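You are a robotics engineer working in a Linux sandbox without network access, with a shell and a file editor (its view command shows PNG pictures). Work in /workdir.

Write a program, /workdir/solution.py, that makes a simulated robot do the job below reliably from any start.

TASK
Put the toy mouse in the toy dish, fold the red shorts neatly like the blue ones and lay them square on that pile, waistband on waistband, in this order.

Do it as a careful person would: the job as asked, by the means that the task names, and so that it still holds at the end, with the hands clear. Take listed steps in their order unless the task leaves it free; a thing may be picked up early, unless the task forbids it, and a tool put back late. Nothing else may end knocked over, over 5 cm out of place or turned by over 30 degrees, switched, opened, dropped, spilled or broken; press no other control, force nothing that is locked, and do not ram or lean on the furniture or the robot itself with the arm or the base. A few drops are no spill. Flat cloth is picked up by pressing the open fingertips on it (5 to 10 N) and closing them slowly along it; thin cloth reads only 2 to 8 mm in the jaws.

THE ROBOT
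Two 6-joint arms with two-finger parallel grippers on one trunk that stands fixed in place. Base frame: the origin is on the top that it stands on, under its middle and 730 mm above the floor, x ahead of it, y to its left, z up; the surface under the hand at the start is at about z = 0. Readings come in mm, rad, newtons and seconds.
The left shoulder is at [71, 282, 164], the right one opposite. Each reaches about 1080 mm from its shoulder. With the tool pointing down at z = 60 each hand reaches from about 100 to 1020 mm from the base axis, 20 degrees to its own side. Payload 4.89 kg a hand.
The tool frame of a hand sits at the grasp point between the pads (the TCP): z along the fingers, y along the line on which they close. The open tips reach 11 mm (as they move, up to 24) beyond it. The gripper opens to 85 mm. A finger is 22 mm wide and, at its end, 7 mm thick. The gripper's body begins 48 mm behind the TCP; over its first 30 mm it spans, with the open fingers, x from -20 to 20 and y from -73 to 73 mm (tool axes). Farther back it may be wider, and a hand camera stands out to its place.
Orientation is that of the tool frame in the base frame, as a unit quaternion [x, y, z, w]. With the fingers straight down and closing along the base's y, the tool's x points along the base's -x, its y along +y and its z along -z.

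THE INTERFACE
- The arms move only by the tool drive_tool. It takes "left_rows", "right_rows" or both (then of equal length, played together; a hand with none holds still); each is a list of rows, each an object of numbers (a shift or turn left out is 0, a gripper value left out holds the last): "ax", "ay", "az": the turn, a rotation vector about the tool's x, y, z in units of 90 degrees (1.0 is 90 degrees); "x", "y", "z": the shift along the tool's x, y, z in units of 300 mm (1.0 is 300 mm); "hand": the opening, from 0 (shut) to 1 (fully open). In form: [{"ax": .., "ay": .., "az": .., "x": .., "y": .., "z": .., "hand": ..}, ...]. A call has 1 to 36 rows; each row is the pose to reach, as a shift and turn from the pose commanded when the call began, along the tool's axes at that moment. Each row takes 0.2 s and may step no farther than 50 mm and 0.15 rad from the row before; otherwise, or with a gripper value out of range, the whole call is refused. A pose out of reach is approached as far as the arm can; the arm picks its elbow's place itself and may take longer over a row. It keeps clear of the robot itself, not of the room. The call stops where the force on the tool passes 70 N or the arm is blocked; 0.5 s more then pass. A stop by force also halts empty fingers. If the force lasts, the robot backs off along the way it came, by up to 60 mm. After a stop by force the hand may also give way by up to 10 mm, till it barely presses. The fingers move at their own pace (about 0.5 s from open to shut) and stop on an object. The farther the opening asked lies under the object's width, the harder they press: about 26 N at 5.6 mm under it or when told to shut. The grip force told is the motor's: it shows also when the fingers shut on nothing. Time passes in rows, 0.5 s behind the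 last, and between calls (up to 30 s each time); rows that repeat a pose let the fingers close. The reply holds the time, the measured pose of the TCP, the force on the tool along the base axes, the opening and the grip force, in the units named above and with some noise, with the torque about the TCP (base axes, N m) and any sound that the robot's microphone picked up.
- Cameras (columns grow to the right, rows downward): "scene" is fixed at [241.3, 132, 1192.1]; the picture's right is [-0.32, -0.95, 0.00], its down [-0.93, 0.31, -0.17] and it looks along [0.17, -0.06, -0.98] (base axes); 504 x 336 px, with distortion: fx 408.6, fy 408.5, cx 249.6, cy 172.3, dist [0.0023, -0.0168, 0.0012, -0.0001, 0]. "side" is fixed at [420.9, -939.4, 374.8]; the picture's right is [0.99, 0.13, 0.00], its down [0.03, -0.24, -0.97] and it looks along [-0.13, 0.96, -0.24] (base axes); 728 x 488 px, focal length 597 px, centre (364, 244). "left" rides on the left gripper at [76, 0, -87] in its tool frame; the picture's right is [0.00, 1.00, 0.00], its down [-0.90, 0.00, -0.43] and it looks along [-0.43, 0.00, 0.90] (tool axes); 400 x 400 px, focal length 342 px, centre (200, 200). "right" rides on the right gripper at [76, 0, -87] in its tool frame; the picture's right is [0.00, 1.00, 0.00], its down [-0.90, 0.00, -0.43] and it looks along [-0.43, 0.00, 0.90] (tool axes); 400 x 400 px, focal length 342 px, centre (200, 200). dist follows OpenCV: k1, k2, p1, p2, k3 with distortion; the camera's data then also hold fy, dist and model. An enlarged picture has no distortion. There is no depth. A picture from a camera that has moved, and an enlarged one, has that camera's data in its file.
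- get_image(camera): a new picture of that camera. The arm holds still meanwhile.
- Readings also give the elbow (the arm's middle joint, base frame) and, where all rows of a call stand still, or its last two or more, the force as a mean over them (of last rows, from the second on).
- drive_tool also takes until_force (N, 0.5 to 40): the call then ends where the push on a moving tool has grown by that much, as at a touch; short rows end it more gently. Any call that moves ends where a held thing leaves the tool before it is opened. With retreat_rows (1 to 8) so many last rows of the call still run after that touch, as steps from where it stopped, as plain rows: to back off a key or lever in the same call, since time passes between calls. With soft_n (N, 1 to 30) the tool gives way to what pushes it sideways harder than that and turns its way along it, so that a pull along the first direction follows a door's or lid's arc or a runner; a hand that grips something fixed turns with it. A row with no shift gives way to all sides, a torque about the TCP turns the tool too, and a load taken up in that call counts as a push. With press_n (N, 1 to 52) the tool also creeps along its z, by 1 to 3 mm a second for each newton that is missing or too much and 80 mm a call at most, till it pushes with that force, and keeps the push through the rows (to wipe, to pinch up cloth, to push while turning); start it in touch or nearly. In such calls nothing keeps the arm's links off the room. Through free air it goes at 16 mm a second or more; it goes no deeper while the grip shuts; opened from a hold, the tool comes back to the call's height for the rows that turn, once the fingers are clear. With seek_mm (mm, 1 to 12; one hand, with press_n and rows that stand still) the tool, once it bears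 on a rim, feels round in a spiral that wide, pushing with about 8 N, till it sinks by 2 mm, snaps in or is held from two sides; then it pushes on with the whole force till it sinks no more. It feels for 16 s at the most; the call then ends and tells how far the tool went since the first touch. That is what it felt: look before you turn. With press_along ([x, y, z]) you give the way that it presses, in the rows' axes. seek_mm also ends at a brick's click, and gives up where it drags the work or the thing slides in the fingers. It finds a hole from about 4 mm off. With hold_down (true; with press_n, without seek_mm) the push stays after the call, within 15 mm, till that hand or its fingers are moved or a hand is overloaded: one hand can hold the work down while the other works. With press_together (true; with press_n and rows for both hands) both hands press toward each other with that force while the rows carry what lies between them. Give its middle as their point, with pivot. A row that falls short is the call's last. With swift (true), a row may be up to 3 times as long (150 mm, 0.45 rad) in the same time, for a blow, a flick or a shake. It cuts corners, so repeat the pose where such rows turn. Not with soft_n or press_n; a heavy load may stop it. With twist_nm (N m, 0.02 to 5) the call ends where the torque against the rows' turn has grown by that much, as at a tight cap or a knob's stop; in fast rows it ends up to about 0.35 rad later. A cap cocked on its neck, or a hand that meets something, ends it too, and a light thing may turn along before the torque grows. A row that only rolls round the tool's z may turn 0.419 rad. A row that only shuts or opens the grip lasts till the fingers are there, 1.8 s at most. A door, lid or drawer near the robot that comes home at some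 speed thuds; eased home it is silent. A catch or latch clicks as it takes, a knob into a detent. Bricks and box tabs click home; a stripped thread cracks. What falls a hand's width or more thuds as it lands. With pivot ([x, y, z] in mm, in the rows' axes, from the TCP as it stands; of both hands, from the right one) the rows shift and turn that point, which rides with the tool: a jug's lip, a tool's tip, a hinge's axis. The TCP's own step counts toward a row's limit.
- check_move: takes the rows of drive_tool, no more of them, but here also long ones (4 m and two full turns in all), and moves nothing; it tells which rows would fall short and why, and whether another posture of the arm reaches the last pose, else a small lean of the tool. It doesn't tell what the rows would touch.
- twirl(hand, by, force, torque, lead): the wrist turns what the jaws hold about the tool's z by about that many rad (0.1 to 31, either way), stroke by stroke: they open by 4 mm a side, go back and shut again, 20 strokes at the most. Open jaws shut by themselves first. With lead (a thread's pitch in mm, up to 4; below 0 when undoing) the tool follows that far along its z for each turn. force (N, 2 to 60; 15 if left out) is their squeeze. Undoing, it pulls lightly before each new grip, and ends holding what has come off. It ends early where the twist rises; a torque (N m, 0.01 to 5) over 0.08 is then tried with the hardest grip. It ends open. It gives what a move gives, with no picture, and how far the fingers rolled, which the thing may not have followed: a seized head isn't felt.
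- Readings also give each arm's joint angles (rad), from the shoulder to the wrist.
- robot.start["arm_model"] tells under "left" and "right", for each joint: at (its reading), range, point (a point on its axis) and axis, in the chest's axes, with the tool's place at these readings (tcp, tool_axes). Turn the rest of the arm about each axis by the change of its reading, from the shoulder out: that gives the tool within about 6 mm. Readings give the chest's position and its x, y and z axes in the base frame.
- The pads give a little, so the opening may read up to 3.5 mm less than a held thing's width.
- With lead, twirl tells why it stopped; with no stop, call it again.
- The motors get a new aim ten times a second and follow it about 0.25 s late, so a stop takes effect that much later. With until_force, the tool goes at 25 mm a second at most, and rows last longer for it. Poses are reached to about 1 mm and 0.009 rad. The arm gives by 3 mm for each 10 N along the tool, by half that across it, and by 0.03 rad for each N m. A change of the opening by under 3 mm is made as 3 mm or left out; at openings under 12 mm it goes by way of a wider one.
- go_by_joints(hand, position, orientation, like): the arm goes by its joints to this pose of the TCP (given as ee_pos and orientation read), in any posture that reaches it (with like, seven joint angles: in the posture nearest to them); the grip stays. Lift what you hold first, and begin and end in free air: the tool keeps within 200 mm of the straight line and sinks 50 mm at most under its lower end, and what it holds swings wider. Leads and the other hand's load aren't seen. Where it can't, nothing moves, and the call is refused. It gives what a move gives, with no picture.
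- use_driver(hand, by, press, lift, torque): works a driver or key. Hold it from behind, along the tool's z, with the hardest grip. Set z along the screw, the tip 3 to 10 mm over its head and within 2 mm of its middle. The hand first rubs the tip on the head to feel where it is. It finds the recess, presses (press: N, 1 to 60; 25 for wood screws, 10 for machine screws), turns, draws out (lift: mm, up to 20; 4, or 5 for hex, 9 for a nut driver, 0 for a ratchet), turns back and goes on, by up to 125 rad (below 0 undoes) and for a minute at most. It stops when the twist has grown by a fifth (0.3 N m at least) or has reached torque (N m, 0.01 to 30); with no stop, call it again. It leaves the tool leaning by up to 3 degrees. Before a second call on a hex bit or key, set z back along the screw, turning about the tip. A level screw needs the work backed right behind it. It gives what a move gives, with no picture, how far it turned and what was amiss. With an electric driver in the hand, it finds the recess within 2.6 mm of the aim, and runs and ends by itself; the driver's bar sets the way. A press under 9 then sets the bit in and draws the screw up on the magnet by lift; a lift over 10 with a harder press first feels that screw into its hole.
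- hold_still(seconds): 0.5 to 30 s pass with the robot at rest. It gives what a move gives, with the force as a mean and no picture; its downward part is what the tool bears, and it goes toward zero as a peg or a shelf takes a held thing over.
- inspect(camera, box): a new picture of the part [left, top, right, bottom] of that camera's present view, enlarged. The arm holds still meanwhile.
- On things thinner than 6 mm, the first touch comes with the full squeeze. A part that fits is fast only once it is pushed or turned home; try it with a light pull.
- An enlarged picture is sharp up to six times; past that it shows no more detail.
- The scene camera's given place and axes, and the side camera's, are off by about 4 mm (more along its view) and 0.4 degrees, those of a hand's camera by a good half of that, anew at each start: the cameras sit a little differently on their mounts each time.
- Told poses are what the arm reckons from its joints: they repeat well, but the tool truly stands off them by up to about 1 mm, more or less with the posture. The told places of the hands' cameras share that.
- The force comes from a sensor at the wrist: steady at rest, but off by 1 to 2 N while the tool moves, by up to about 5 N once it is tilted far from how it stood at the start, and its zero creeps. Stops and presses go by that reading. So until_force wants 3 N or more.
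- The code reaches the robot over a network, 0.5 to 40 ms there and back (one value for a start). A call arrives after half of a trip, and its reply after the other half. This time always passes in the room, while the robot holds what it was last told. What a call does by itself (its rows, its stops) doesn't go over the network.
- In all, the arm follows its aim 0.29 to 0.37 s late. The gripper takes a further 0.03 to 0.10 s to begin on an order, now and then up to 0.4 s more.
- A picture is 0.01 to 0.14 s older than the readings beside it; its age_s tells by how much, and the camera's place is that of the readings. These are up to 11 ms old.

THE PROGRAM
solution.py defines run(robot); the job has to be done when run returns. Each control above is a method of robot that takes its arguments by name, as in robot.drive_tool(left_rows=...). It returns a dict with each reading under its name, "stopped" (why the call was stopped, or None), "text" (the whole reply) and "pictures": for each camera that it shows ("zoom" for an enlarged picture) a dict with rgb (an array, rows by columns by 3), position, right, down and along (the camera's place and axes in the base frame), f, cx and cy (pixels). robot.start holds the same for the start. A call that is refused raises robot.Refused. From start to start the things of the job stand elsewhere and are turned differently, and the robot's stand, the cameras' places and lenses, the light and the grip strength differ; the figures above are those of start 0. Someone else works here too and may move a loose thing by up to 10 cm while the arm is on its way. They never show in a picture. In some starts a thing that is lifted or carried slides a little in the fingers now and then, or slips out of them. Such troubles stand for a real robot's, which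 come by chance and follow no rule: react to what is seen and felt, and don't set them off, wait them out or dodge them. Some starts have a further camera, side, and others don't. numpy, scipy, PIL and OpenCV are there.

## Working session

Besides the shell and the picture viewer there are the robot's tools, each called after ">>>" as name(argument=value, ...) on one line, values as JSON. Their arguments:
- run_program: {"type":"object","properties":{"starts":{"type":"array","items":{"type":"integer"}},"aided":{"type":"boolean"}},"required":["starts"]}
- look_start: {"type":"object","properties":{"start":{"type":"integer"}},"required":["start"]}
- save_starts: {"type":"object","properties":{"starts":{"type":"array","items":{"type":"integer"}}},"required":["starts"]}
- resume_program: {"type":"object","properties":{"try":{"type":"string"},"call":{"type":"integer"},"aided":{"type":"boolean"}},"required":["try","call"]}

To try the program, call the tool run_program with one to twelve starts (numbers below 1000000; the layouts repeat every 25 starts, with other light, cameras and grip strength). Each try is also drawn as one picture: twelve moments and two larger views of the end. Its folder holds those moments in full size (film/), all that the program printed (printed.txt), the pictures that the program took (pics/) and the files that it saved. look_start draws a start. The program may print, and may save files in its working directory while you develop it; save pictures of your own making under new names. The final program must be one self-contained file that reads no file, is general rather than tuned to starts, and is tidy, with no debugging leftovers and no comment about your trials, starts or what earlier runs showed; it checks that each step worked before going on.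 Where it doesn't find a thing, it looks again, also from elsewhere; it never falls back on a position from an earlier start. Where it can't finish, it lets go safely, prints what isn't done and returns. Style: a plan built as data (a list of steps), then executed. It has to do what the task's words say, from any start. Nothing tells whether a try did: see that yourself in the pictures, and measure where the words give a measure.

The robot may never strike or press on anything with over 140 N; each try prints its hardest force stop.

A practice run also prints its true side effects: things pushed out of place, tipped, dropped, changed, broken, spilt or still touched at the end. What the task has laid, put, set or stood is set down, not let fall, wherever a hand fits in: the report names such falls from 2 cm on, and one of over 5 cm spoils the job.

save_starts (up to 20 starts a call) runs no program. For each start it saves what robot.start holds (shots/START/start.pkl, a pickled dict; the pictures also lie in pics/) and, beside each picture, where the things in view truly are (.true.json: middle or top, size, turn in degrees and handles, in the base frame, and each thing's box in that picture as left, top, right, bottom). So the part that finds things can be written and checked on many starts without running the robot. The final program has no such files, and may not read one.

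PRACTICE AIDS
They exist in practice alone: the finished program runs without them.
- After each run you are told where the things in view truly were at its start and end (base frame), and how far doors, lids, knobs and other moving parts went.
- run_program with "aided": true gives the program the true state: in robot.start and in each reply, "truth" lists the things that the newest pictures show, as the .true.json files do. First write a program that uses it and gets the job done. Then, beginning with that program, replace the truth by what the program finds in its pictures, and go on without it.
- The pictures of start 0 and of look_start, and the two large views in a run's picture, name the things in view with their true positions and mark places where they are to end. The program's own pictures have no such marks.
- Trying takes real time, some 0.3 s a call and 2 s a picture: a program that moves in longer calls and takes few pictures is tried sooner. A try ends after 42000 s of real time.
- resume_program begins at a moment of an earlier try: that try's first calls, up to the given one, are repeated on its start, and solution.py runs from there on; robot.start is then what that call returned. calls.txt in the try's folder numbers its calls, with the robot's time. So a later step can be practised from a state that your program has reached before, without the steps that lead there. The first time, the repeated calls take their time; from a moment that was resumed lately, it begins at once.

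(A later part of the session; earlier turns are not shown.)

```bash
cd /workdir; cat src/c_finding.py src/d_handling.py
```

```text
# ---------------------------------------------------------------------------- finding things
# Outlines are arrays of table points that run anticlockwise.

# The folded shorts, across from the centre fold and along from the cross fold to the waistband.
FOLDED = np.array([(6, 9), (274, 0), (288, 25), (309, 170), (290, 201), (212, 202), (199, 271), (5, 273)], float)
# The shorts leg on leg, across from the centre fold and along from the waistband to the hems.
HALVED = np.array([(0, 0), (190, 0), (238, 110), (278, 266), (310, 450), (35, 460), (10, 269), (0, 250)], float)
# The spread shorts, across from the hems to the waistband's middle, and along the waistband.
SPREAD = np.array([(15, -186), (15, 186), (-115, 236), (-251, 256), (-447, 256), (-447, -256), (-251, -256), (-115, -236)], float)
PILE_HEIGHT = 32.0
DISH_HEIGHT = 30.0
MOUSE_HEIGHT = 26.0
BAND_WIDTH = 35.0


def area(outline):
    return cv2.contourArea(np.float32(outline))


def middle(outline):
    m = cv2.moments(np.float32(outline))
    return np.array([m["m10"], m["m01"]]) / m["m00"]


def hull(points):
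    return cv2.convexHull(np.float32(points))[:, 0].astype(float)


def depth_in(outline, points):
    """How far the points lie inside the outline's hull; outside it is below zero."""
    corners = hull(outline)
    inward = heading(bearing(np.roll(corners, -1, 0) - corners) + 90)
    return (np.asarray(points, float) @ inward.T - dot(corners, inward)).min(-1)


def depth_at(outline, point):
    """How far a point lies inside the outline itself."""
    return cv2.pointPolygonTest(np.float32(outline), tuple(map(float, point)), True)


def evenly(outline, step):
    closed = np.vstack([outline, outline[:1]])
    run = np.r_[0, np.cumsum(length(np.diff(closed, axis=0)))]
    return np.stack([np.interp(np.arange(0, run[-1], step), run, c) for c in closed.T], 1)


def smooth(outline, blur=3.0):
    """The outline without its pixel steps, with a point each millimetre."""
    return evenly(gaussian_filter1d(evenly(outline, 1.0), blur, axis=0, mode="wrap"), 1.0)


def farthest(outline, yaw):
    return outline[np.argmax(outline @ heading(yaw))]


def box_of(outline):
    """The frame in the middle of the outline's smallest box, with 'across' on its long side, and the box's size."""
    centre, size, yaw = cv2.minAreaRect(np.float32(outline))
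    return Frame(centre, yaw if size[0] >= size[1] else yaw + 90), np.array(sorted(size, reverse=True))


class Match(NamedTuple):
    """How a pattern lies best on an outline: its frame, their mean distance, and how far the outline strays out and in."""
    frame: Frame
    gap: float
    outward: float
    inward: float


def match(pattern, outline, yaws, points=None):
    """Lay the pattern on the outline, or on the given points of it, starting from each of the yaws."""
    points = evenly(outline, 6.0) if points is None else points
    dense = evenly(pattern, 1.5)
    tree, matches = cKDTree(dense), []
    for yaw in yaws:
        frame = Frame(Frame(middle(outline), yaw).world(-middle(pattern)), yaw)
        for _ in range(40):
            gaps, nearest = tree.query(frame.local(points))
            weights = 1 / (1 + (gaps / (4 + np.median(gaps))) ** 2)
            a, b = (np.average(p, 0, weights) for p in (dense[nearest], points))
            spread = (weights[:, None] * (dense[nearest] - a)).T @ (points - b)
            yaw = bearing((spread[0, 0] + spread[1, 1], spread[0, 1] - spread[1, 0]))
            frame = Frame(b - Frame((0, 0), yaw).world(a), yaw)
        depths = np.array([depth_at(pattern, point) for point in frame.local(points)])
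        matches.append(Match(frame, np.abs(depths).mean(), -depths.min(), depths.max()))
    return min(matches, key=lambda found: found.gap)


def pile_frame(view, outline):
    """The frame of the pile with this outline, or None if what shows of it has not the shape of folded shorts."""
    covered = cv2.dilate((view.red() | ~view.seen).astype(np.uint8), np.ones((13, 13), np.uint8))
    points = evenly(outline, 5.0)
    bare = view.sample(covered, points[None])[0] == 0
    if bare.mean() < 0.55:
        return None
    found = match(FOLDED, outline, box_of(outline)[0].yaw + np.arange(0, 360, 90), points[bare])
    return found.frame if found.gap < 6.5 else None


def mouse_frame(outline):
    """The frame in the middle of the mouse's body, with 'across' from head to tail."""
    m = cv2.moments(np.float32(outline))
    return Frame(middle(outline), bearing((m["mu20"] - m["mu02"], 2 * m["mu11"])) / 2)


def table_points(view, near):
    """The rim of the bare wood that the view shows round the given place."""
    warmth = cv2.medianBlur(view.warmth(), 5)
    woodlike = view.coloured((16, 50), 0.15)
    close = woodlike & (length(view.ground - near) < 260)
    if close.sum() * view.grain**2 < 10000:
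        return np.empty((0, 2))
    wood = woodlike & (warmth > np.median(warmth[close]) - 0.07)
    wood = cv2.morphologyEx(wood.astype(np.uint8), cv2.MORPH_OPEN, np.ones((3, 3), np.uint8), iterations=int(12 / view.grain))
    patches = [p for p in view.patches(wood, 8000) if length(p - near).min() < 260 or depth_in(p, near) > 0]
    return hull(np.vstack(patches)) if patches else np.empty((0, 2))


def angles_of(outline, reach):
    """The inside angle at each point of a smooth outline, between the points so far before and after it."""
    return (bearing(np.roll(outline, reach, 0) - outline) - bearing(np.roll(outline, -reach, 0) - outline)) % 360


def seam_strength(view, corner, edge, side):
    """How plainly the waistband's seam shows beside a corner: as a thin dark line in even cloth, parallel to the edge."""
    shade, strength = np.log(view.value + 0.03), 0.0
    across, along = np.meshgrid(np.arange(6.0, 52.0), np.arange(5.0, 19.0))
    for skew in (-0.2, -0.1, 0.0, 0.1, 0.2):
        rows = view.sample(shade, corner + (across + skew * (along - 11))[..., None] * side + along[..., None] * edge)
        profile = np.median(rows, 0)
        for k in np.flatnonzero(np.abs(across[0] - BAND_WIDTH) < 8.5):
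            depth = np.percentile(np.minimum(rows[:, k - 5], rows[:, k + 5]) - rows[:, k], 30)
            uneven = np.abs(rows[:, :k - 5] - np.median(rows[:, :k - 5])).mean() + abs(profile[k - 7] - profile[k + 7]) / 2
            strength = max(strength, min(depth, 0.28 - depth) / (uneven + 0.03))
    return strength


class Corner(NamedTuple):
    """An end of the waistband, with unit vectors along the band and from it into the cloth."""
    point: np.ndarray
    edge: np.ndarray
    inward: np.ndarray


def waist_corners(view, outline):
    """Up to two waist corners that face each other: right angles of the outline with the band's seam across one side."""
    angles, bends, found = angles_of(outline, 24), angles_of(outline, 10), []
    for k in np.flatnonzero((angles == minimum_filter1d(angles, 48, mode="wrap")) & (angles < 125)):
        for way in (1, -1):
            run = (k + way * np.arange(-40, 41)) % len(outline)
            edge, side = unit(outline[run[70]] - outline[run[46]]), unit(outline[run[10]] - outline[run[34]])
            square = np.exp(-((abs(wrap(bearing(edge) - bearing(side))) - 90) / 40) ** 2)
            strength = square * seam_strength(view, outline[k], edge, side)
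            if strength > 0.6 and bends[run[:40]].max() < 210:
                found.append((strength, Corner(outline[k], edge, unit(side - dot(side, edge) * edge))))
    choices = [(min(strength, 3.0) / 10, [corner]) for strength, corner in found]
    for (first, a), (second, b) in itertools.combinations(found, 2):
        line = b.point - a.point
        facing = (1 + dot(a.edge, unit(line))) * (1 - dot(b.edge, unit(line))) / 4
        if 120 < length(line) < 400:
            choices.append((facing * np.sqrt(first * second), [a, b]))
    return max(choices, key=lambda choice: choice[0])[1] if choices else []


class Marks(NamedTuple):
    """Points of spread shorts; the frame lies at the waistband's middle, with 'across' from the hems to the waist."""
    frame: Frame
    corners: list
    hems: np.ndarray  # the inner hem corners in that frame, the left one first
    gap: float        # the outline's mean distance from that of smoothly spread shorts


def spread_marks(outline):
    """The marks of the shorts with this outline, or None if they do not lie spread."""
    found = match(SPREAD, hull(outline), range(0, 360, 45))
    waist = np.array([farthest(outline, found.frame.yaw + turn) for turn in (38, -38)])
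    if found.gap > 28 or area(outline) < 0.7 * area(SPREAD) or not 300 < length(waist[0] - waist[1]) < 420:
        return None
    frame = Frame(waist.mean(0), bearing(waist[0] - waist[1]) - 90)
    across, along = frame.local(outline).T
    sides = [along[(np.abs(across + 45) < 25) & (side * along > 0)].mean() for side in (1, -1)]
    frame = Frame(frame.world((np.median(across[(np.abs(along) < 25) & (across > -200)]), np.mean(sides))), frame.yaw)
    local = frame.local(outline)
    crotch = np.argmax(np.where((np.abs(local[:, 1]) < 70) & (local[:, 0] < -150), local[:, 0], -np.inf))
    runs = [local[(crotch - side * np.arange(300)) % len(local)] for side in (1, -1)]
    hems = np.array([run[np.argmax(run @ (-1.0, -side))] for run, side in zip(runs, (1, -1))])
    corners = [Corner(point, -side * frame.axes[1], -frame.axes[0]) for point, side in zip(waist, (1, -1))]
    return Marks(frame, corners, hems, found.gap)


def creased_share(view, polygon):
    """The share of a patch of cloth that shows creases or the edges of layers."""
    shade = cv2.GaussianBlur(np.log(view.value + 0.03), (0, 0), 2.0 / view.grain)
    return (np.hypot(*np.gradient(shade, view.grain))[view.filled(polygon)] > 0.02).mean()


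def has_moved(view, outline):
    """Whether bare wood shows well inside the outline that a thing had."""
    size = 2 * int(20 / view.grain) + 1
    inside = cv2.erode(view.filled(outline).astype(np.uint8), np.ones((size, size), np.uint8)) > 0
    return (inside & view.coloured((19, 50), 0.15)).sum() * view.grain**2 > 1500


# ---------------------------------------------------------------------------- handling cloth

HOLDING = (1.3, 24.0)  # what shut jaws read with something in them


class Grip(NamedTuple):
    """Where a hand pinches cloth. At an edge it slants and drifts inward, so that a finger gets under it."""
    spot: np.ndarray
    height: float
    yaw: float
    opening: float = 42.0
    slant: float = 0.0
    drift: float = 0.0
    reads: tuple = HOLDING      # what the jaws read on a sound hold
    deeper: tuple = (0.0, 0.0)  # the step into the cloth after a pinch that caught too little

    def closed(self):
        """The hand's pose once its jaws have shut."""
        return pose(self.spot + self.drift * self.opening * heading(self.yaw), self.height, self.yaw)


def edge_grip(point, height, inward, bite, reads=HOLDING):
    return Grip(point + heading(inward) * (bite - 14) / 2, height, inward, bite + 14, 12.0, 0.4, reads, 8 * heading(inward))


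def touching(p, opening):
    """The pose in which the fingertips, so far open, stand round p's place and just touch its height."""
    x, y, z = tool_axes(p)[0].T
    return raised(p, 11 * abs(x[2]) + (opening / 2 + 7) * abs(y[2])) + np.r_[z * tip_shortfall(opening), 0, 0, 0]


def carry_path(grips, ways):
    """The best path down to the grips (keys 0 and 1), up (key 2) and on through the ways; the jaws may face either way."""
    count, paths = 3 + max(len(way) for way in ways.values()), []
    for flips in itertools.product((0.0, 180.0), repeat=len(grips)):
        keys, slants = {hand: np.tile(Arms.rest(hand), (count, 1)) for hand in HANDS}, {}
        for (hand, grip), flip in zip(grips.items(), flips):
            down = pose(grip.spot, grip.height, grip.yaw)
            keys[hand] = np.array([raised(down, 110), down, raised(down, 25)] + list(ways[hand])) + [0, 0, 0, flip, 0, 0]
            slants[1, hand] = -grip.slant if flip else grip.slant
        paths.append(Path(np.stack([keys[hand] for hand in HANDS], 1), slants))
    return min(paths, key=lambda path: path.cost)


class Pincher:
    """Pinches cloth up, carries it and lets it go."""

    PRESS = 7.0

    def __init__(self, arms):
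        self.arms = arms

    def holds(self, hand, reads=HOLDING):
        return reads[0] < self.arms.opening(hand) < reads[1]

    def take(self, grips, path, glance):
        """Go to the grips and pinch them, anew where the jaws read amiss; gives how often each hand had to.

        glance(hand) comes before the first touch."""
        if path.miss > MAX_MISS:
            raise Trouble("the arms cannot make that move with the shorts")
        self.arms.travel(dict(zip(HANDS, path.keys[0])), {hand: grip.opening for hand, grip in grips.items()})
        posed = dict(zip(HANDS, self.counted(path.keys[1:2])[0]))
        self.approach(grips, posed)
        for hand in grips:
            glance(hand)
        self.pinch(grips, posed)
        repeats = {hand: self.pinch_anew(hand, grip, posed[hand]) for hand, grip in grips.items()}
        self.check(grips)
        return repeats

    def pinch_anew(self, hand, grip, posed):
        """Until the hold is sound: deeper where it was too thin, a little to one side where it was too thick."""
        arms = self.arms
        for repeats, side in enumerate((5.0, -5.0)):
            if self.holds(hand, grip.reads):
                return repeats
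            shift = side * heading(grip.yaw)
            if arms.opening(hand) <= grip.reads[0]:
                posed, shift = posed + np.r_[grip.deeper, 0, 0, 0, 0], (0.0, 0.0)
                grip = grip._replace(opening=min(grip.opening + 2 * dot(grip.deeper, heading(grip.yaw)), 80.0))
            arms.move({hand: [raised(arms.aim[hand], -17)]})
            arms.grip({hand: grip.opening})
            arms.move({hand: [raised(arms.aim[hand], 30)]})
            again = {hand: grip}, {hand: posed + np.r_[shift, 0, 0, 0, 0]}
            self.approach(*again)
            self.pinch(*again)
        return 2

    def counted(self, poses):
        """The poses with their yaws shifted by whole turns to begin where the hands are."""
        poses = np.array(poses)
        poses[:, :, 3] += 360 * np.round(([self.arms.aim[hand][3] for hand in HANDS] - poses[0, :, 3]) / 360)
        return poses

    def approach(self, grips, posed):
        near = {hand: raised(touching(posed[hand], grip.opening), 4) for hand, grip in grips.items()}
        self.arms.move({hand: [loosened(raised(near[hand], 36)), near[hand]] for hand in grips},
                       {hand: grip.opening for hand, grip in grips.items()}, step=36)

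    def pinch(self, grips, posed):
        """Press the open fingertips on the cloth, close them along it and lift."""
        arms, wide = self.arms, {hand: grip.opening for hand, grip in grips.items()}

        def drifted(hand, shut):
            return np.r_[heading(grips[hand].yaw) * grips[hand].drift * shut, 0, 0, 0, 0]

        def closed_to(hand, opening):
            return touching(posed[hand], opening) - touching(posed[hand], wide[hand]) + drifted(hand, wide[hand] - opening)

        for _ in range(4):
            arms.play({hand: [arms.aim[hand]] * 2 for hand in grips}, wide, press_n=self.PRESS)
            if all(arms.force(hand)[2] > 4.5 for hand in grips):
                break
        else:
            raise Trouble("the fingertips met nothing to pinch")
        count = int(np.ceil((max(wide.values()) - 17) / 7))
        closing = {hand: np.linspace(wide[hand], 17, count + 1)[1:] for hand in grips}
        arms.play({hand: [arms.aim[hand] + closed_to(hand, opening) for opening in closing[hand]] for hand in grips},
                  closing, press_n=self.PRESS)
        arms.begin_trail()
        arms.play({hand: [raised(arms.aim[hand] + drifted(hand, shut), z) for shut, z in ((5, 2.5), (10, 5), (15, 9), (20, 25))]
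                   for hand in grips}, dict.fromkeys(grips, 0.0))

    def check(self, hands):
        for hand in hands:
            if not self.holds(hand):
                raise Trouble("the %s hand has no hold of the shorts" % hand)

    def carry(self, path, first, last, held, step=42.0):
        """Follow the path from one of its keys to another."""
        self.arms.follow(self.counted(path.poses[path.marks[first]:path.marks[last] + 1]), step=step)
        self.check(held)

    def tauten(self, lay):
        """Draw the hands apart, step by step, until the cloth between them pulls; gives their distance."""
        arms = self.arms
        line = arms.aim["left"][:2] - arms.aim["right"][:2]
        span, apart = length(line), np.r_[unit(line) / 2, 0, 0, 0, 0]

        def pull():
            return dot(arms.force("right") - arms.force("left"), apart[:3])

        def widen(by, **options):
            arms.move({"left": [loosened(arms.aim["left"] + by * apart)], "right": [loosened(arms.aim["right"] - by * apart)]},
                      **options)
            return length(arms.aim["left"][:2] - arms.aim["right"][:2])

        slack = pull()
        if span < lay.taut - 45:
            span = widen(lay.taut - 35 - span, until_force=7.0)
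        while pull() - slack < lay.pull and span < lay.taut + 60:
            span = widen(5.0 if pull() - slack > lay.pull / 2 else 11.0)
            self.check(HANDS)
        return span

    def hang_and_lay(self, frame, lay, surface):
        """With both hands holding: lift the cloth, draw it taut, lay it down and let go."""
        span = length(self.arms.aim["left"][:2] - self.arms.aim["right"][:2]) + 4
        self.arms.move(lifting(self.arms.aim, frame, lay))
        self.check(HANDS)
        if lay.pull:
            span = self.tauten(lay)
        self.arms.move(laying(self.arms.aim, frame, lay, span, surface))
        self.check(HANDS)
        self.release(HANDS)

    def release(self, hands, away=(0.0, 0.0)):
        """Open the jaws and draw them up out of the cloth."""
        arms = self.arms
        arms.grip(dict.fromkeys(hands, 32.0))
        shift = np.r_[away, 70, 0, 0, 0]
        arms.move({hand: [arms.aim[hand] + 0.2 * shift, loosened(arms.aim[hand] + shift)] for hand in hands}, step=30.0)

    def put_back(self):
        """Take what the hands still hold back the way it came, and let it go."""
        if self.arms.trail and any(self.holds(hand) for hand in HANDS):
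            with contextlib.suppress(Trouble):
                self.arms.follow(self.arms.trail[::-1], step=35.0)
        self.release(HANDS)


class Lay(NamedTuple):
    """How cloth that hangs between the hands is drawn down onto the table along a frame's 'across'."""
    taut: float    # their distance once the cloth is taut, about
    pull: float    # the force that tells so, or 0 where it was taut as it lay
    share: float   # how much of that distance lies to the left of the frame's origin
    course: list   # across, and height


def lifting(holding, frame, lay):
    """Ways from the hands' poses that lift cloth until it hangs, turned part of the way to the frame."""
    left, right = holding["left"][:2], holding["right"][:2]
    centre, yaw, span = (left + right) / 2, bearing(left - right), length(left - right)
    shift, turn = frame.world((lay.course[0][0], 0.0)) - centre, wrap(frame.yaw + 90 - yaw)
    ways = {hand: [] for hand in HANDS}
    for up, on in ((0.2, 0.0), (0.85, 0.1), (1.0, 0.25)):
        for hand, side in zip(HANDS, (0.5, -0.5)):
            spot = centre + on * shift + side * max(span - 10, 180) * heading(yaw + on * turn)
            askew = wrap(2 * (yaw + 90 - holding[hand][3])) / 2
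            ways[hand].append(pose(spot, up * lay.course[0][1], holding[hand][3] + askew + on * turn))
    return ways


def laying(hanging, frame, lay, span, surface):
    """Ways from the hands' poses with the cloth hanging between them, through the lay's course."""
    line = hanging["left"][:2] - hanging["right"][:2]
    turn, ways = wrap(frame.yaw + 90 - bearing(line)), {}
    for hand, share in zip(HANDS, (lay.share, lay.share - 1)):
        spots = frame.world([(across, share * span) for across, _ in lay.course])
        ways[hand] = [pose(spot, max(z, surface(spot, 30.0) + (z + 3 * lay.course[-1][1]) / 4), hanging[hand][3] + turn)
                      for spot, (_, z) in zip(spots, lay.course)]
    centre, goal = (hanging["left"] + hanging["right"]) / 2, (ways["left"][0] + ways["right"][0]) / 2
    between = [{hand: pose((centre + s * (goal - centre))[:2] + side * span * heading(bearing(line) + s * turn),
                           centre[2] + s * (goal - centre)[2], hanging[hand][3] + s * turn)
                for hand, side in zip(HANDS, (0.5, -0.5))} for s in (0.0, 0.25, 0.5, 0.75)]
    return {hand: [poses[hand] for poses in between] + ways[hand] for hand in HANDS}


def hanging_path(grips, frame, lay, surface):
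    up = lifting({hand: grip.closed() for hand, grip in grips.items()}, frame, lay)
    down = laying({hand: up[hand][-1] for hand in HANDS}, frame, lay, lay.taut, surface)
    return carry_path(grips, {hand: up[hand] + down[hand] for hand in HANDS})
```

```bash
cd /workdir; cat src/e_job.py
```

```text
# ---------------------------------------------------------------------------- the job

class Thing(NamedTuple):
    """What to look for: its colour, least area (mm2), height, and the camera's height for a good look."""
    name: str
    colour: Callable
    least: float
    height: float
    look_from: float


PILE = Thing("pile of blue shorts", TopView.blue, 20000, 28.0, 560.0)
DISH = Thing("toy dish", TopView.yellow, 1200, 27.0, 480.0)
MOUSE = Thing("toy mouse", TopView.purple, 350, 30.0, 480.0)
SHORTS = Thing("red shorts", TopView.red, 12000, 6.0, 700.0)
SEARCH_SPOTS = np.array([(450, 0), (450, 400), (750, 300), (450, -400), (750, -200), (700, 650), (300, 800)], float)

SPREADING = Lay(335.0, 3.5, 0.5, [(-500, 540), (-495, 470), (-415, 415), (-80, 80), (-30, 35), (0, 16)])
DRAPING = Lay(425.0, 0.0, 0.0, [(310, 356), (280, 281), (60, 78), (0, 15)])
UNCOVERING = [(15, 25, 100), (20, 130, 90), (15, 195, 25)]  # along the waistband, away from it, and height
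TURNING = [(-205, 86, 14), (-75, 176, 28), (25, 136, 25), (100, 76, 16)]  # along the pile, height, and slack
LEG_GAP = 26.0
NECK_OPENING = 54.0
HEM_SPOT = (64.0, 180.0)   # where the hand that holds the inner hems ends up, on the pile
NECK_SPOT = (30.0, 246.0)  # and the one that holds the waistband's middle
PILE_BOX = np.array([(0, 0), (317, 278)], float)
PANEL = np.array([(30, 30), (240, 30), (160, 195), (30, 195)], float)  # the plain cloth on top of folded shorts


class Job:
    """What is known of the table, and the steps of the job."""

    def __init__(self, robot):
        self.arms = Arms(robot)
        self.eyes = Eyes(self.arms)
        self.pincher = Pincher(self.arms)
        self.last_seen = {}
        self.table = np.array([BASE["left"], BASE["right"], (0.0, 0.0)])
        self.pile = self.dish = self.mouse = None
        self.view = self.outline = self.marks = None
        self.corners = []

    # ------------------------------------------------------------------------ looking round

    def overview(self):
        view = TopView([self.eyes.picture("scene")], Frame((450, 100), 0), 900, 10.0, 3.0)
        for patch in view.patches(view.red(), SHORTS.least)[:1]:
            self.table = hull(np.vstack([self.table, table_points(view, middle(patch))]))
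        return view

    def hints(self, thing, view):
        """Where the view shows something of the thing's colour, the likeliest place first."""
        spots = [middle(hull(patch)) for patch in view.patches(thing.colour(view), thing.least / 4)]
        return sorted(spots, key=lambda spot: depth_in(self.table, spot) < 0)[:2]

    def places_to_look(self, thing):
        if thing in self.last_seen:
            yield self.last_seen[thing]
        self.arms.travel({hand: Arms.rest(hand) for hand in HANDS})
        yield from self.hints(thing, self.overview())
        yield from SEARCH_SPOTS

    def seek(self, thing, judge):
        """Look down on the thing until it shows whole; gives what the judge makes of the view and its outline."""
        for spot in self.places_to_look(thing):
            for _ in range(3):
                try:
                    picture = self.eyes.look(spot, thing.look_from)
                except Trouble:
                    break
                view = TopView([picture], Frame(spot, 0), 0.75 * thing.look_from, thing.height)
                patches = view.patches(thing.colour(view), thing.least)
                self.table = hull(np.vstack([self.table, table_points(view, spot)]))
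                patches = [patch for patch in patches if depth_in(self.table, middle(hull(patch))) > -20]
                if not patches:
                    break
                centre = middle(hull(patches[0]))
                off_centre, spot = length(centre - spot), centre
                if off_centre < 0.2 * thing.look_from:
                    found = judge(picture, view, patches[0])
                    if found is not None:
                        self.last_seen[thing] = centre
                        return found
        raise Trouble("the %s was not found" % thing.name)

    def survey(self):
        view = self.overview()
        for thing in (PILE, DISH, MOUSE, SHORTS):
            for spot in self.hints(thing, view)[:1]:
                self.last_seen[thing] = spot
        self.find_dish()
        self.find_pile()

    def find_pile(self):
        self.pile = self.seek(PILE, lambda picture, view, outline: pile_frame(view, outline))

    def check_pile(self):
        centre = self.pile.world(middle(FOLDED))
        view = TopView([self.eyes.look(centre, PILE.look_from)], Frame(centre, 0), 250, PILE.height, 2.0)
        if has_moved(view, self.pile.world(FOLDED)):
            self.find_pile()

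    def find_dish(self):
        self.dish = self.seek(DISH, lambda picture, view, outline: self.dish_in(view, outline))

    @staticmethod
    def dish_in(view, outline):
        """The dish's rim, from all the yellow that lies round a patch of it."""
        parts = [p for p in view.patches(view.yellow(), 150) if length(p - middle(hull(outline))).max() < 150]
        rim = hull(np.vstack(parts + [outline]))
        return rim if np.abs(box_of(rim)[1] - (150, 110)).max() < 25 else None

    def surface(self, spot, margin=0.0):
        """The height of what lies under a spot: the pile, the dish's floor or the table."""
        if depth_at(self.pile.world(FOLDED), spot) > -margin:
            return PILE_HEIGHT
        return 4.0 if depth_in(self.dish, spot) > 0 else 0.0

    # ------------------------------------------------------------------------ the mouse

    def mouse_in(self, picture, spot):
        """The mouse's frame, if the picture shows it near the spot."""
        for _ in range(2):
            view = TopView([picture], Frame(spot, 0), 130, self.surface(spot) + 0.55 * MOUSE_HEIGHT, 1.0)
            body = cv2.morphologyEx(view.purple().astype(np.uint8), cv2.MORPH_OPEN, np.ones((5, 5), np.uint8))
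            patches = view.patches(body, MOUSE.least, bridge=8.0)
            if not patches:
                return None
            mouse = mouse_frame(hull(patches[0]))
            spot = mouse.origin
        return mouse

    def find_mouse(self):
        self.mouse = self.seek(MOUSE, lambda picture, view, outline: self.mouse_in(picture, middle(outline)))

    def mouse_plan(self):
        """The hand, and its poses at the mouse and in the dish; it leans the same way in both, as little as it can."""
        choices, dish = [], box_of(self.dish)[0]
        for hand in HANDS:
            picks, places, costs = [], [], []
            for flip, pitch, slant, turn in itertools.product((0, 180), (0, -12, 12, -24, 24, -36, 36, -48, 48), (0, -12, 12),
                                                              range(0, 360, 15)):
                for poses, spot, yaw in ((picks, self.mouse.origin, self.mouse.yaw + 90 + flip),
                                         (places, dish.origin, dish.yaw + 90 + turn)):
                    poses.append(pose(spot, self.surface(spot) + 1, yaw, Frame((0, 0), yaw).world((slant, pitch))))
                costs.append(abs(pitch) + 3 * abs(slant) + 3 * abs(np.sin(np.radians(turn))))
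            costs, resting = np.array(costs), np.tile(Arms.rest(OTHER[hand]), (len(costs), 1))
            for poses in (np.array(picks), np.array(places)):
                for lift in (0, 110):
                    pair = [raised(poses, lift), resting][::1 if hand == "left" else -1]
                    costs += 20 * misses(np.stack(pair, 1)).max(1)
                roll = np.abs(posture(hand, poses)[3])
                costs += 0.02 * roll + 20 * np.maximum(roll - 150, 0)
            best = np.argmin(costs)
            choices.append((costs[best], hand, picks[best], places[best]))
        cost, hand, pick, place = min(choices, key=lambda choice: choice[0])
        if cost > 20 * MAX_MISS:
            raise Trouble("no hand reaches both the mouse and the dish")
        return hand, pick, place

    def hover(self, hand, goal, opening=None):
        """Bring one hand above a pose, and give that pose with its yaw as the hand now counts it."""
        self.arms.travel({hand: raised(goal, 110), OTHER[hand]: Arms.rest(OTHER[hand])},
                         None if opening is None else {hand: opening})
        return raised(self.arms.aim[hand], -110)

    def move_mouse(self):
        arms = self.arms
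        for _ in range(3):
            hand, pick, place = self.mouse_plan()
            pick = self.hover(hand, touching(pick, 21.0), 58.0)
            arms.move({hand: [raised(pick, 48)]})
            before, self.mouse = self.mouse, self.mouse_in(self.eyes.picture(hand), self.mouse.origin)
            if self.mouse is None:
                raise Trouble("the mouse is no longer where it lay")
            if length(self.mouse.origin - before.origin) < 7 and abs(wrap(2 * (self.mouse.yaw - before.yaw))) < 40:
                break
        arms.move({hand: [raised(pick, 25)]})
        arms.move({hand: [pick]}, step=5.0, until_force=8.0)
        arms.grip({hand: 15.0})
        arms.begin_trail()
        arms.move({hand: [raised(arms.aim[hand], 70)]}, step=24.0)
        if arms.opening(hand) < 17:
            raise Trouble("the jaws missed the mouse")
        place = self.hover(hand, touching(place, 21.0))
        place = self.over_dish(hand, place)
        arms.move({hand: [raised(place, 35)]})
        arms.move({hand: [raised(place, -3)]}, step=5.0, until_force=4.0)
        arms.grip({hand: 46.0})
        arms.move({hand: [raised(arms.aim[hand], 90)]}, step=30.0)
        self.last_seen[MOUSE] = place[:2]

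    def over_dish(self, hand, place):
        """Make sure with the mouse in hand that the dish is still below, and follow it if it is not."""
        view = TopView([self.eyes.picture(hand)], Frame(place[:2], 0), 260, DISH.height)
        depths = depth_in(self.dish, view.ground[view.yellow()])
        if (depths < -14).sum() * view.grain**2 < 600 and len(depths) * view.grain**2 > 1500:
            return place
        view = TopView([self.eyes.look(place[:2], 560.0, (hand,), 15.0)], Frame(place[:2], 0), 300, DISH.height)
        rims = [self.dish_in(view, patch) for patch in view.patches(view.yellow(), DISH.least)[:1]]
        if rims and rims[0] is not None:
            place[:2] += middle(rims[0]) - middle(self.dish)
            self.dish, self.last_seen[DISH] = rims[0], middle(rims[0])
        return self.hover(hand, place)

    def look_at_mouse(self):
        self.find_mouse()
        if length(self.mouse.origin - middle(self.dish)) < 200:
            self.find_dish()

    def mouse_is_in_dish(self):
        return depth_in(self.dish, self.mouse.origin) > 18

    # ------------------------------------------------------------------------ spreading

    def relief(self, places):
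        """How high cloth lies at these places."""
        return SHORTS.height + PILE_HEIGHT * np.clip(1 + depth_in(self.pile.world(FOLDED), places) / 40, 0, 1)

    def look_at_shorts(self):
        """Get a view of the whole of the red shorts, their outline, and such marks of theirs as show."""
        def judge(picture, view, outline):
            centre, pictures = middle(hull(outline)), [picture]
            half = length(outline - centre).max() + 25
            if half < 240:
                pictures.insert(0, self.eyes.enlarged(picture, centre, half))
            for _ in range(4):
                view = TopView(pictures, Frame(centre, 0), half + 80, self.relief, 1.0)
                outline = view.patches(view.red(), 0)[0]
                cut = view.cut_off(outline)
                if not len(cut):
                    return view, smooth(outline, 2.0)
                pictures.append(self.eyes.look(cut[len(cut) // 2], SHORTS.look_from - 60))
            return None

        self.view, self.outline = self.seek(SHORTS, judge)
        self.marks = spread_marks(self.outline)
        self.corners = self.marks.corners if self.marks else waist_corners(self.view, self.outline)

    def glance(self, hand):
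        """Make sure, just above the shorts, that they still lie where they were seen."""
        view = TopView([self.eyes.picture(hand)], Frame(self.arms.aim[hand][:2], 0), 130, self.relief, 2.0)
        if has_moved(view, self.outline):
            raise Trouble("the shorts are no longer where they lay")

    def clear_places(self):
        """Frames in which the shorts have room to lie spread beside the pile, with what speaks against each."""
        places, posts = [], np.array([BASE["left"], BASE["right"], (0.0, 0.0)])
        necks = self.pile.world(list(itertools.product(range(120, 600, 20), range(-500, 100, 20))))
        for turn in range(-40, 41, 10):
            axes = Frame((0, 0), self.pile.yaw + turn)

            def overlap(points, margin):
                return np.maximum(depth_in(SPREAD, axes.local(points - necks[:, None])).max(1) + margin, 0)

            cost = (4 * np.maximum(18 - depth_in(self.table, necks[:, None] + axes.world(SPREAD)).min(1), 0)
                    + 3 * overlap(self.dish, 35) + 2 * overlap(posts, 140)
                    + 0.4 * overlap(evenly(self.pile.world(FOLDED), 30), 15) + 0.4 * abs(turn))
            for hand, spots in (("left", necks + axes.world((-430, 0))), ("right", necks)):
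                cost += np.maximum(np.abs(length(spots - BASE[hand]) - 560) - 270, 0)
            places += [(cost[k], Frame(necks[k], axes.yaw)) for k in np.argsort(cost)[:40:8]]
        return sorted(places, key=lambda place: place[0])

    def spreading_plan(self, holds):
        """Grips, path and place for spreading the shorts from two holds, such that they can be taken up again."""
        plans = []
        for cost, frame in self.clear_places()[:14]:
            if plans and cost + 10 > min(plan[0] for plan in plans):
                break
            hands = HANDS if frame.local(holds[0].spot)[1] > frame.local(holds[1].spot)[1] else HANDS[::-1]
            grips = dict(zip(hands, holds))
            path = hanging_path(grips, frame, SPREADING, self.surface)
            later = self.draping_plan(frame.world((-440, 0)), frame.world((10, 0)))[1]
            plans.append((cost + 10 * (max(path.miss - 6, 0) + max(later.miss - 6, 0)), grips, path, frame))
        return min(plans, key=lambda plan: plan[0])[1:]

    def top_grip(self, spot, yaw, **more):
        return Grip(spot, self.surface(spot, 25), yaw, **more)

    def draw(self, grip, way):
        """Pinch cloth with the hand that is better placed, take it through the way and let it go."""
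        paths = {hand: carry_path({hand: grip}, {hand: way}) for hand in HANDS}
        hand = min(HANDS, key=lambda hand: paths[hand].cost)
        self.pincher.take({hand: grip}, paths[hand], self.glance)
        self.pincher.carry(paths[hand], 2, 2 + len(way), [hand])
        self.pincher.release([hand])

    def uncover(self, corner):
        """Lift what lies on the far end of the waistband, and lay it away from it."""
        tip = farthest(self.outline, bearing(corner.edge + 0.3 * corner.inward))
        into = bearing(middle(self.outline) - tip)
        spot = tip + 28 * heading(into)
        self.draw(self.top_grip(spot, into + 90),
                  [pose(spot + along * corner.edge + away * corner.inward, z, into + 90) for along, away, z in UNCOVERING])

    def open_up(self):
        if not self.corners:
            raise Trouble("no waist corner shows")
        self.uncover(self.corners[0])

    def lie_doubled(self):
        """Whether the shorts lie on the pile in roughly the shape of halved or folded ones."""
        return (depth_at(self.outline, self.pile.world((150, 100))) > 0
                and min(match(shape, self.outline, [self.pile.yaw]).gap for shape in (HALVED, FOLDED)) < 25)

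    def waist_shows(self):
        return len(self.corners) == 2 and not self.lie_doubled()

    def spread(self):
        holds = [self.top_grip(c.point + 13 * c.edge + 17 * c.inward, bearing(c.inward)) for c in self.corners]
        grips, path, frame = self.spreading_plan(holds)
        self.pincher.take(grips, path, self.glance)
        self.last_seen[SHORTS] = frame.world((-220, 0))
        self.pincher.hang_and_lay(frame, SPREADING, self.surface)

    def lie_spread(self):
        if not self.marks or self.marks.gap > 14:
            return False
        hems = self.marks.hems
        return (np.abs(hems[:, 0] + 450).max() < 50 and hems[0, 1] - hems[1, 1] < 150
                and self.draping_plan(self.marks.frame.world((-450, 0)), self.marks.frame.origin)[1].miss <= MAX_MISS)

    # ------------------------------------------------------------------------ leg on leg

    def close_legs(self):
        """Draw one leg's inner hem up to the other's, so that one hand can gather both."""
        frame, hems = self.marks.frame, self.marks.hems
        moved = int(hems[1, 0] > hems[0, 0])
        outward = frame.yaw + (90 if moved == 0 else -90)
        point = frame.world(hems[moved] + (22, 0))
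        grip = edge_grip(point, self.surface(point, 10), outward, 28.0)
        goal = grip.spot + (hems[1 - moved] - hems[moved]) @ frame.axes + LEG_GAP * heading(outward)
        self.draw(grip, [pose(goal, self.surface(goal, 20) + z, outward) for z in (25, 8)])

    def legs_lie_close(self):
        return self.lie_spread() and self.marks.hems[0, 1] - self.marks.hems[1, 1] < 42

    def hem_frame(self, repeats=0):
        """The frame for draping; each repeated pinch gathers more waistband, which then falls out past the hand."""
        return Frame(self.pile.world(HEM_SPOT), self.pile.yaw + (-4.0, -2.0, -0.5)[repeats])

    def draping_plan(self, hems, neck, gap=20.0):
        """Grips on the centre line, their path and lay: the left hand gathers both inner hems, the right takes the waistband."""
        up = unit(neck - hems)
        grips = {"left": self.top_grip(hems + 25 * up, bearing(up) + 90, opening=min(gap + 50, 85.0), reads=(2.6, 24.0)),
                 "right": self.top_grip(neck - 12 * up, bearing(up) + 90, opening=NECK_OPENING, reads=(4.8, 7.3),
                                        deeper=-10 * up)}
        return grips, hanging_path(grips, self.hem_frame(), DRAPING, self.surface)

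    def drape(self):
        self.check_pile()
        frame, hems = self.marks.frame, self.marks.hems
        grips, path = self.draping_plan(frame.world((hems[:, 0].max(), hems[:, 1].mean())), frame.origin, hems[0, 1] - hems[1, 1])
        repeats = self.pincher.take(grips, path, self.glance)
        self.last_seen[SHORTS] = self.pile.world((150, -50))
        self.pincher.hang_and_lay(self.hem_frame(repeats["right"]), DRAPING, self.surface)

    def lie_draped(self):
        found = match(HALVED, self.pile.local(self.outline), [0.0])
        return found.outward < 26 and found.inward < 34 and length(found.frame.world((150, 350)) - (158, 95)) < 30

    # ------------------------------------------------------------------------ the waist over the legs

    def waist_grips(self):
        """Grips on the ends of the doubled waistband: the left hand at the centre fold, the right at the side seams."""
        corners = [farthest(self.outline, self.pile.yaw + turn) for turn in (-135, -55)]
        band, grips = Frame(corners[0], bearing(corners[1] - corners[0])), {}
        for hand, side, level, bite, reads in (("left", 1, 20.0, 30.0, HOLDING), ("right", -1, 33.0, 50.0, (4.2, 24.0))):
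            point = farthest(self.outline[np.abs(band.local(self.outline)[:, 1] - level) < 6], band.yaw + 90 + 90 * side)
            grips[hand] = edge_grip(point, self.surface(point, 10), band.yaw + 90 - 80 * side, bite, reads)
        return grips

    def turning(self, holding):
        """Ways from the hands' poses that take the waistband over the legs; the hands turn outward as it does."""
        span, ways = length(holding["left"][:2] - holding["right"][:2]), {}
        for hand, side, across in (("left", 1, NECK_SPOT[0]), ("right", -1, NECK_SPOT[0] + span)):
            across = self.pile.local(holding[hand][:2])[0], across
            ways[hand] = [pose(self.pile.world((np.interp(w, (-250, 100), across) + side * slack / 2, w)), z,
                               holding[hand][3] + side * np.interp(w, (-250, 100), (0, 140))) for w, z, slack in TURNING]
        return ways

    def turn_waist(self):
        pile, grips = self.pile, self.waist_grips()
        self.pincher.take(grips, carry_path(grips, self.turning({hand: grip.closed() for hand, grip in grips.items()})), self.glance)
        path = path_from(self.arms.aim, self.turning(self.arms.aim))
        for first, last in ((0, 2), (2, 4)):
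            self.pincher.carry(path, first, last, HANDS, step=35.0)
        self.pincher.release(["right"], pile.axes.T @ (25.0, -30.0))
        self.last_seen[SHORTS] = pile.world((155, 135))
        yaw = self.arms.aim["left"][3]
        self.arms.move({"left": [pose(pile.world(np.add(NECK_SPOT, (0, -45))), 68, yaw), pose(pile.world(NECK_SPOT), 48, yaw)],
                        "right": [loosened(raised(self.arms.aim["right"], 60))] * 2}, step=30.0)
        self.pincher.release(["left"])

    def lie_folded(self):
        local = self.pile.local(self.outline)
        beyond = (np.array([local.min(0), local.max(0)]) - PILE_BOX) * [[-1], [1]]
        return (beyond.max() < 22 and beyond.min() > -28 and match(FOLDED, local, [0.0]).inward < 24
                and creased_share(self.view, self.pile.world(PANEL)) < 0.07)


# ---------------------------------------------------------------------------- the plan

class Step(NamedTuple):
    words: str
    act: Callable
    worked: Callable  # whether the latest look shows its result
    tries: int


class Task(NamedTuple):
    words: str
    look: Callable
    steps: list


PLAN = [
    Task("put the toy mouse in the toy dish", Job.look_at_mouse, [
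        Step("carry the mouse to the dish", Job.move_mouse, Job.mouse_is_in_dish, 6)]),
    Task("fold the red shorts onto the pile", Job.look_at_shorts, [
        Step("bring both waist corners into view", Job.open_up, Job.waist_shows, 2),
        Step("spread the shorts by their waistband", Job.spread, Job.lie_spread, 2),
        Step("draw the legs together", Job.close_legs, Job.legs_lie_close, 3),
        Step("lay the shorts leg on leg across the pile", Job.drape, Job.lie_draped, 2),
        Step("turn the waist over onto the legs", Job.turn_waist, Job.lie_folded, 2)]),
]


def next_step(job, task):
    """Look, and give the step after the last one whose result shows; None if that is the task's last."""
    task.look(job)
    following = None
    for step in reversed(task.steps):
        if step.worked(job):
            break
        following = step
    return following


def carry_out(job, task):
    tried = []
    while step := next_step(job, task):
        if tried.count(step) == step.tries:
            raise Trouble("it did not work to " + step.words)
        tried.append(step)
        try:
            step.act(job)
        except Trouble as trouble:
            print("Could not %s: %s." % (step.words, trouble))
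            job.pincher.put_back()


def run(robot):
    job, left = Job(robot), list(PLAN)
    try:
        job.survey()
        while left:
            carry_out(job, left[0])
            left.pop(0)
    except Trouble as trouble:
        print("Stopped: %s." % trouble)
    for task in left:
        print("Not done: %s." % task.words)
    try:
        job.arms.travel({hand: Arms.rest(hand) for hand in HANDS})
    except Trouble as trouble:
        print("The hands are not back at rest: %s." % trouble)
```

```bash
cd /workdir; ls dev; cat dev/full.sh dev/res.sh; cat dev/turn1.py; cat dev/last.py; ls runs | tail -30
```

```text
all.py
b1.py
cal.py
chk.py
drp.py
dry.py
drym.py
ed.py
fake.py
full.sh
geo.py
kin.py
last.py
lay.py
lay2.py
lg.sh
lib.py
mont.py
motion.py
neck.py
outl.py
pinches.py
rect.py
res.sh
rh.sh
rs.sh
rsm.py
samples.pkl
show.py
tags.py
turn.py
turn1.py
views.py
vw.py
x.sh
xl.py
xl2.py
xl3.py
xl4.py
#!/bin/bash
cat /workdir/src/[a-y]_*.py /workdir/dev/xl3.py /workdir/dev/xl2.py /workdir/dev/xl4.py > /workdir/solution.py
[ -n "$1" ] && cat - >> /workdir/solution.py
mkdir -p /tmp/smoke; cd /tmp/smoke; python3 -c "
import sys,runpy;sys.path.insert(0,'/workdir/dev')
from fake import Fake
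runpy.run_path('/workdir/solution.py')['run'](Fake(4))" 2>&1 | tail -5 | cut -c1-300
python3 -m pyflakes /workdir/solution.py 2>/dev/null | grep -i undefined
date
#!/bin/bash
# res.sh RUN START <<'E' def exp(j,a): ... E
{ python3 /workdir/dev/rsm.py $1 $2; cat; cat <<'F'
def body(j,a):
    restore(j); out=traced(j); tell_release(j); j.last_seen[PILE]=j.pile.world((150,130)); j.last_seen[SHORTS]=j.pile.world((150,0)); j.last_seen[DISH]=middle(j.dish)
    try: exp(j,a)
    finally: finish(j,out)
F
} | /workdir/dev/full.sh x | tail -2
def turn1(j,bite=48,at=0.5,course=((-190,90),(-75,190),(30,170),(130,110),(195,70),(228,48)),to=None,slant=12):
    a=j.arms; pile,outline=j.pile,j.outline
    corners=[farthest(outline,pile.yaw+t) for t in(-135,-55)]
    band=Frame(corners[0],bearing(corners[1]-corners[0])); loc=band.local(outline); x=at*length(corners[1]-corners[0])
    point=farthest(outline[np.abs(loc[:,0]-x)<10],band.yaw-90); g=edge_grip(point,0.0,band.yaw+90,bite)._replace(slant=slant)
    across=pile.local(g.closed()[:2])[0],to or x+4
    way=[pose(pile.world((np.interp(w,(-250,100),across),w)),z,g.yaw+np.interp(w,(-250,100),(0,wrap(pile.yaw-band.yaw)))) for w,z in course]
    path=carry_path({'left':g},{'left':way}); print('miss %.0f'%path.miss,end=' ')
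    j.pincher.take({'left':g},path,lambda h:shot(j,'before',h)); shot(j,'after','left')
    j.pincher.carry(path,2,4,['left'],step=35.0); print(a.opening('left'),end=' '); shot(j,'apex','left')
    j.pincher.carry(path,4,2+len(way),['left'],step=35.0); print(a.opening('left'),end=' '); shot(j,'end','left')
    j.pincher.release(['left'],pile.axes[1]*20); j.last_seen[SHORTS]=pile.world((155,135)); j.look_at_shorts(); print(j.lie_folded()); report(j,'end')
# last.py cols RUN_START.. : the last look of each of these tries
exec(open('/workdir/dev/all.py').read())
cols=int(sys.argv[1]); px=int(os.environ.get('PX',min(360,1800//cols))); ims=[];lab=[]
for a in sys.argv[2:]:
    for f in sorted(glob.glob('/workdir/runs/%03d_start%s'%(int(a.split(':')[0]),a.split(':')[1] if ':' in a else '*'))):
        run,s=map(int,f.split('/')[-1].split('_start')); d=load(run,s); j=Job.__new__(Job); j.pile=Frame(*d['pile']); G=[]
        for p in d['pics']:
            if 'look_at_shorts' not in p['by']: continue
            if 'judge' not in p['by']: G.append([p])
            elif p['f']>400: G[-1].insert(0,p)
            else: G[-1].append(p)
        for n,g in list(enumerate(G))[int(os.environ.get('FROM',-1)):]:
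            t=see(j,g); o=j.pile.local(j.outline); o=np.vstack([o,[(0,0),(317,278)]]) if (depth_in([(0,0),(317,0),(317,278),(0,278)],o)>50).any() else o
            c=(o.min(0)+o.max(0))/2; half=np.ptp(o,axis=0).max()/2+15
            v=TopView(g,Frame(j.pile.world(c),j.pile.yaw-90),half,j.relief,2*half/px); im=img(v); im[~v.seen]//=2
            draw(im,v,j.pile.world([(0,0),(317,0),(317,278),(0,278)]),(255,255,255))
            for q in j.corners: draw(im,v,[q.point+25*q.inward,q.point,q.point+50*q.edge],(0,255,255),False)
            if t:
                for q in t['own_corners']: mark(im,v,q[:2],r=3)
                mark(im,v,t['neck'][:2],(255,255,0),3)
            ims.append(im); lab.append(f"{run}/{s}:{n}")
save(ims,cols,lab,(px,px))
if os.environ.get('TAGS'):
    ims=ims[-1:];lab=lab[-1:]
    for p in d['pics']:
        if 'tag' in p: ims.append(p['rgb'][::-1,:,::-1][:,:]); lab.append(p['tag'])
    save(ims,cols,lab,(px,px))
035_start7
036_start0
036_start14
037_start14
038_start10
038_start11
038_start13
038_start15
038_start16
038_start17
038_start18
038_start2
038_start3
038_start4
038_start6
038_start7
039_start6
040_start6
041_start10
041_start17
041_start2
041_start30
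041_start33
041_start37
041_start44
041_start45
041_start48
041_start49
041_start6
041_start7
```

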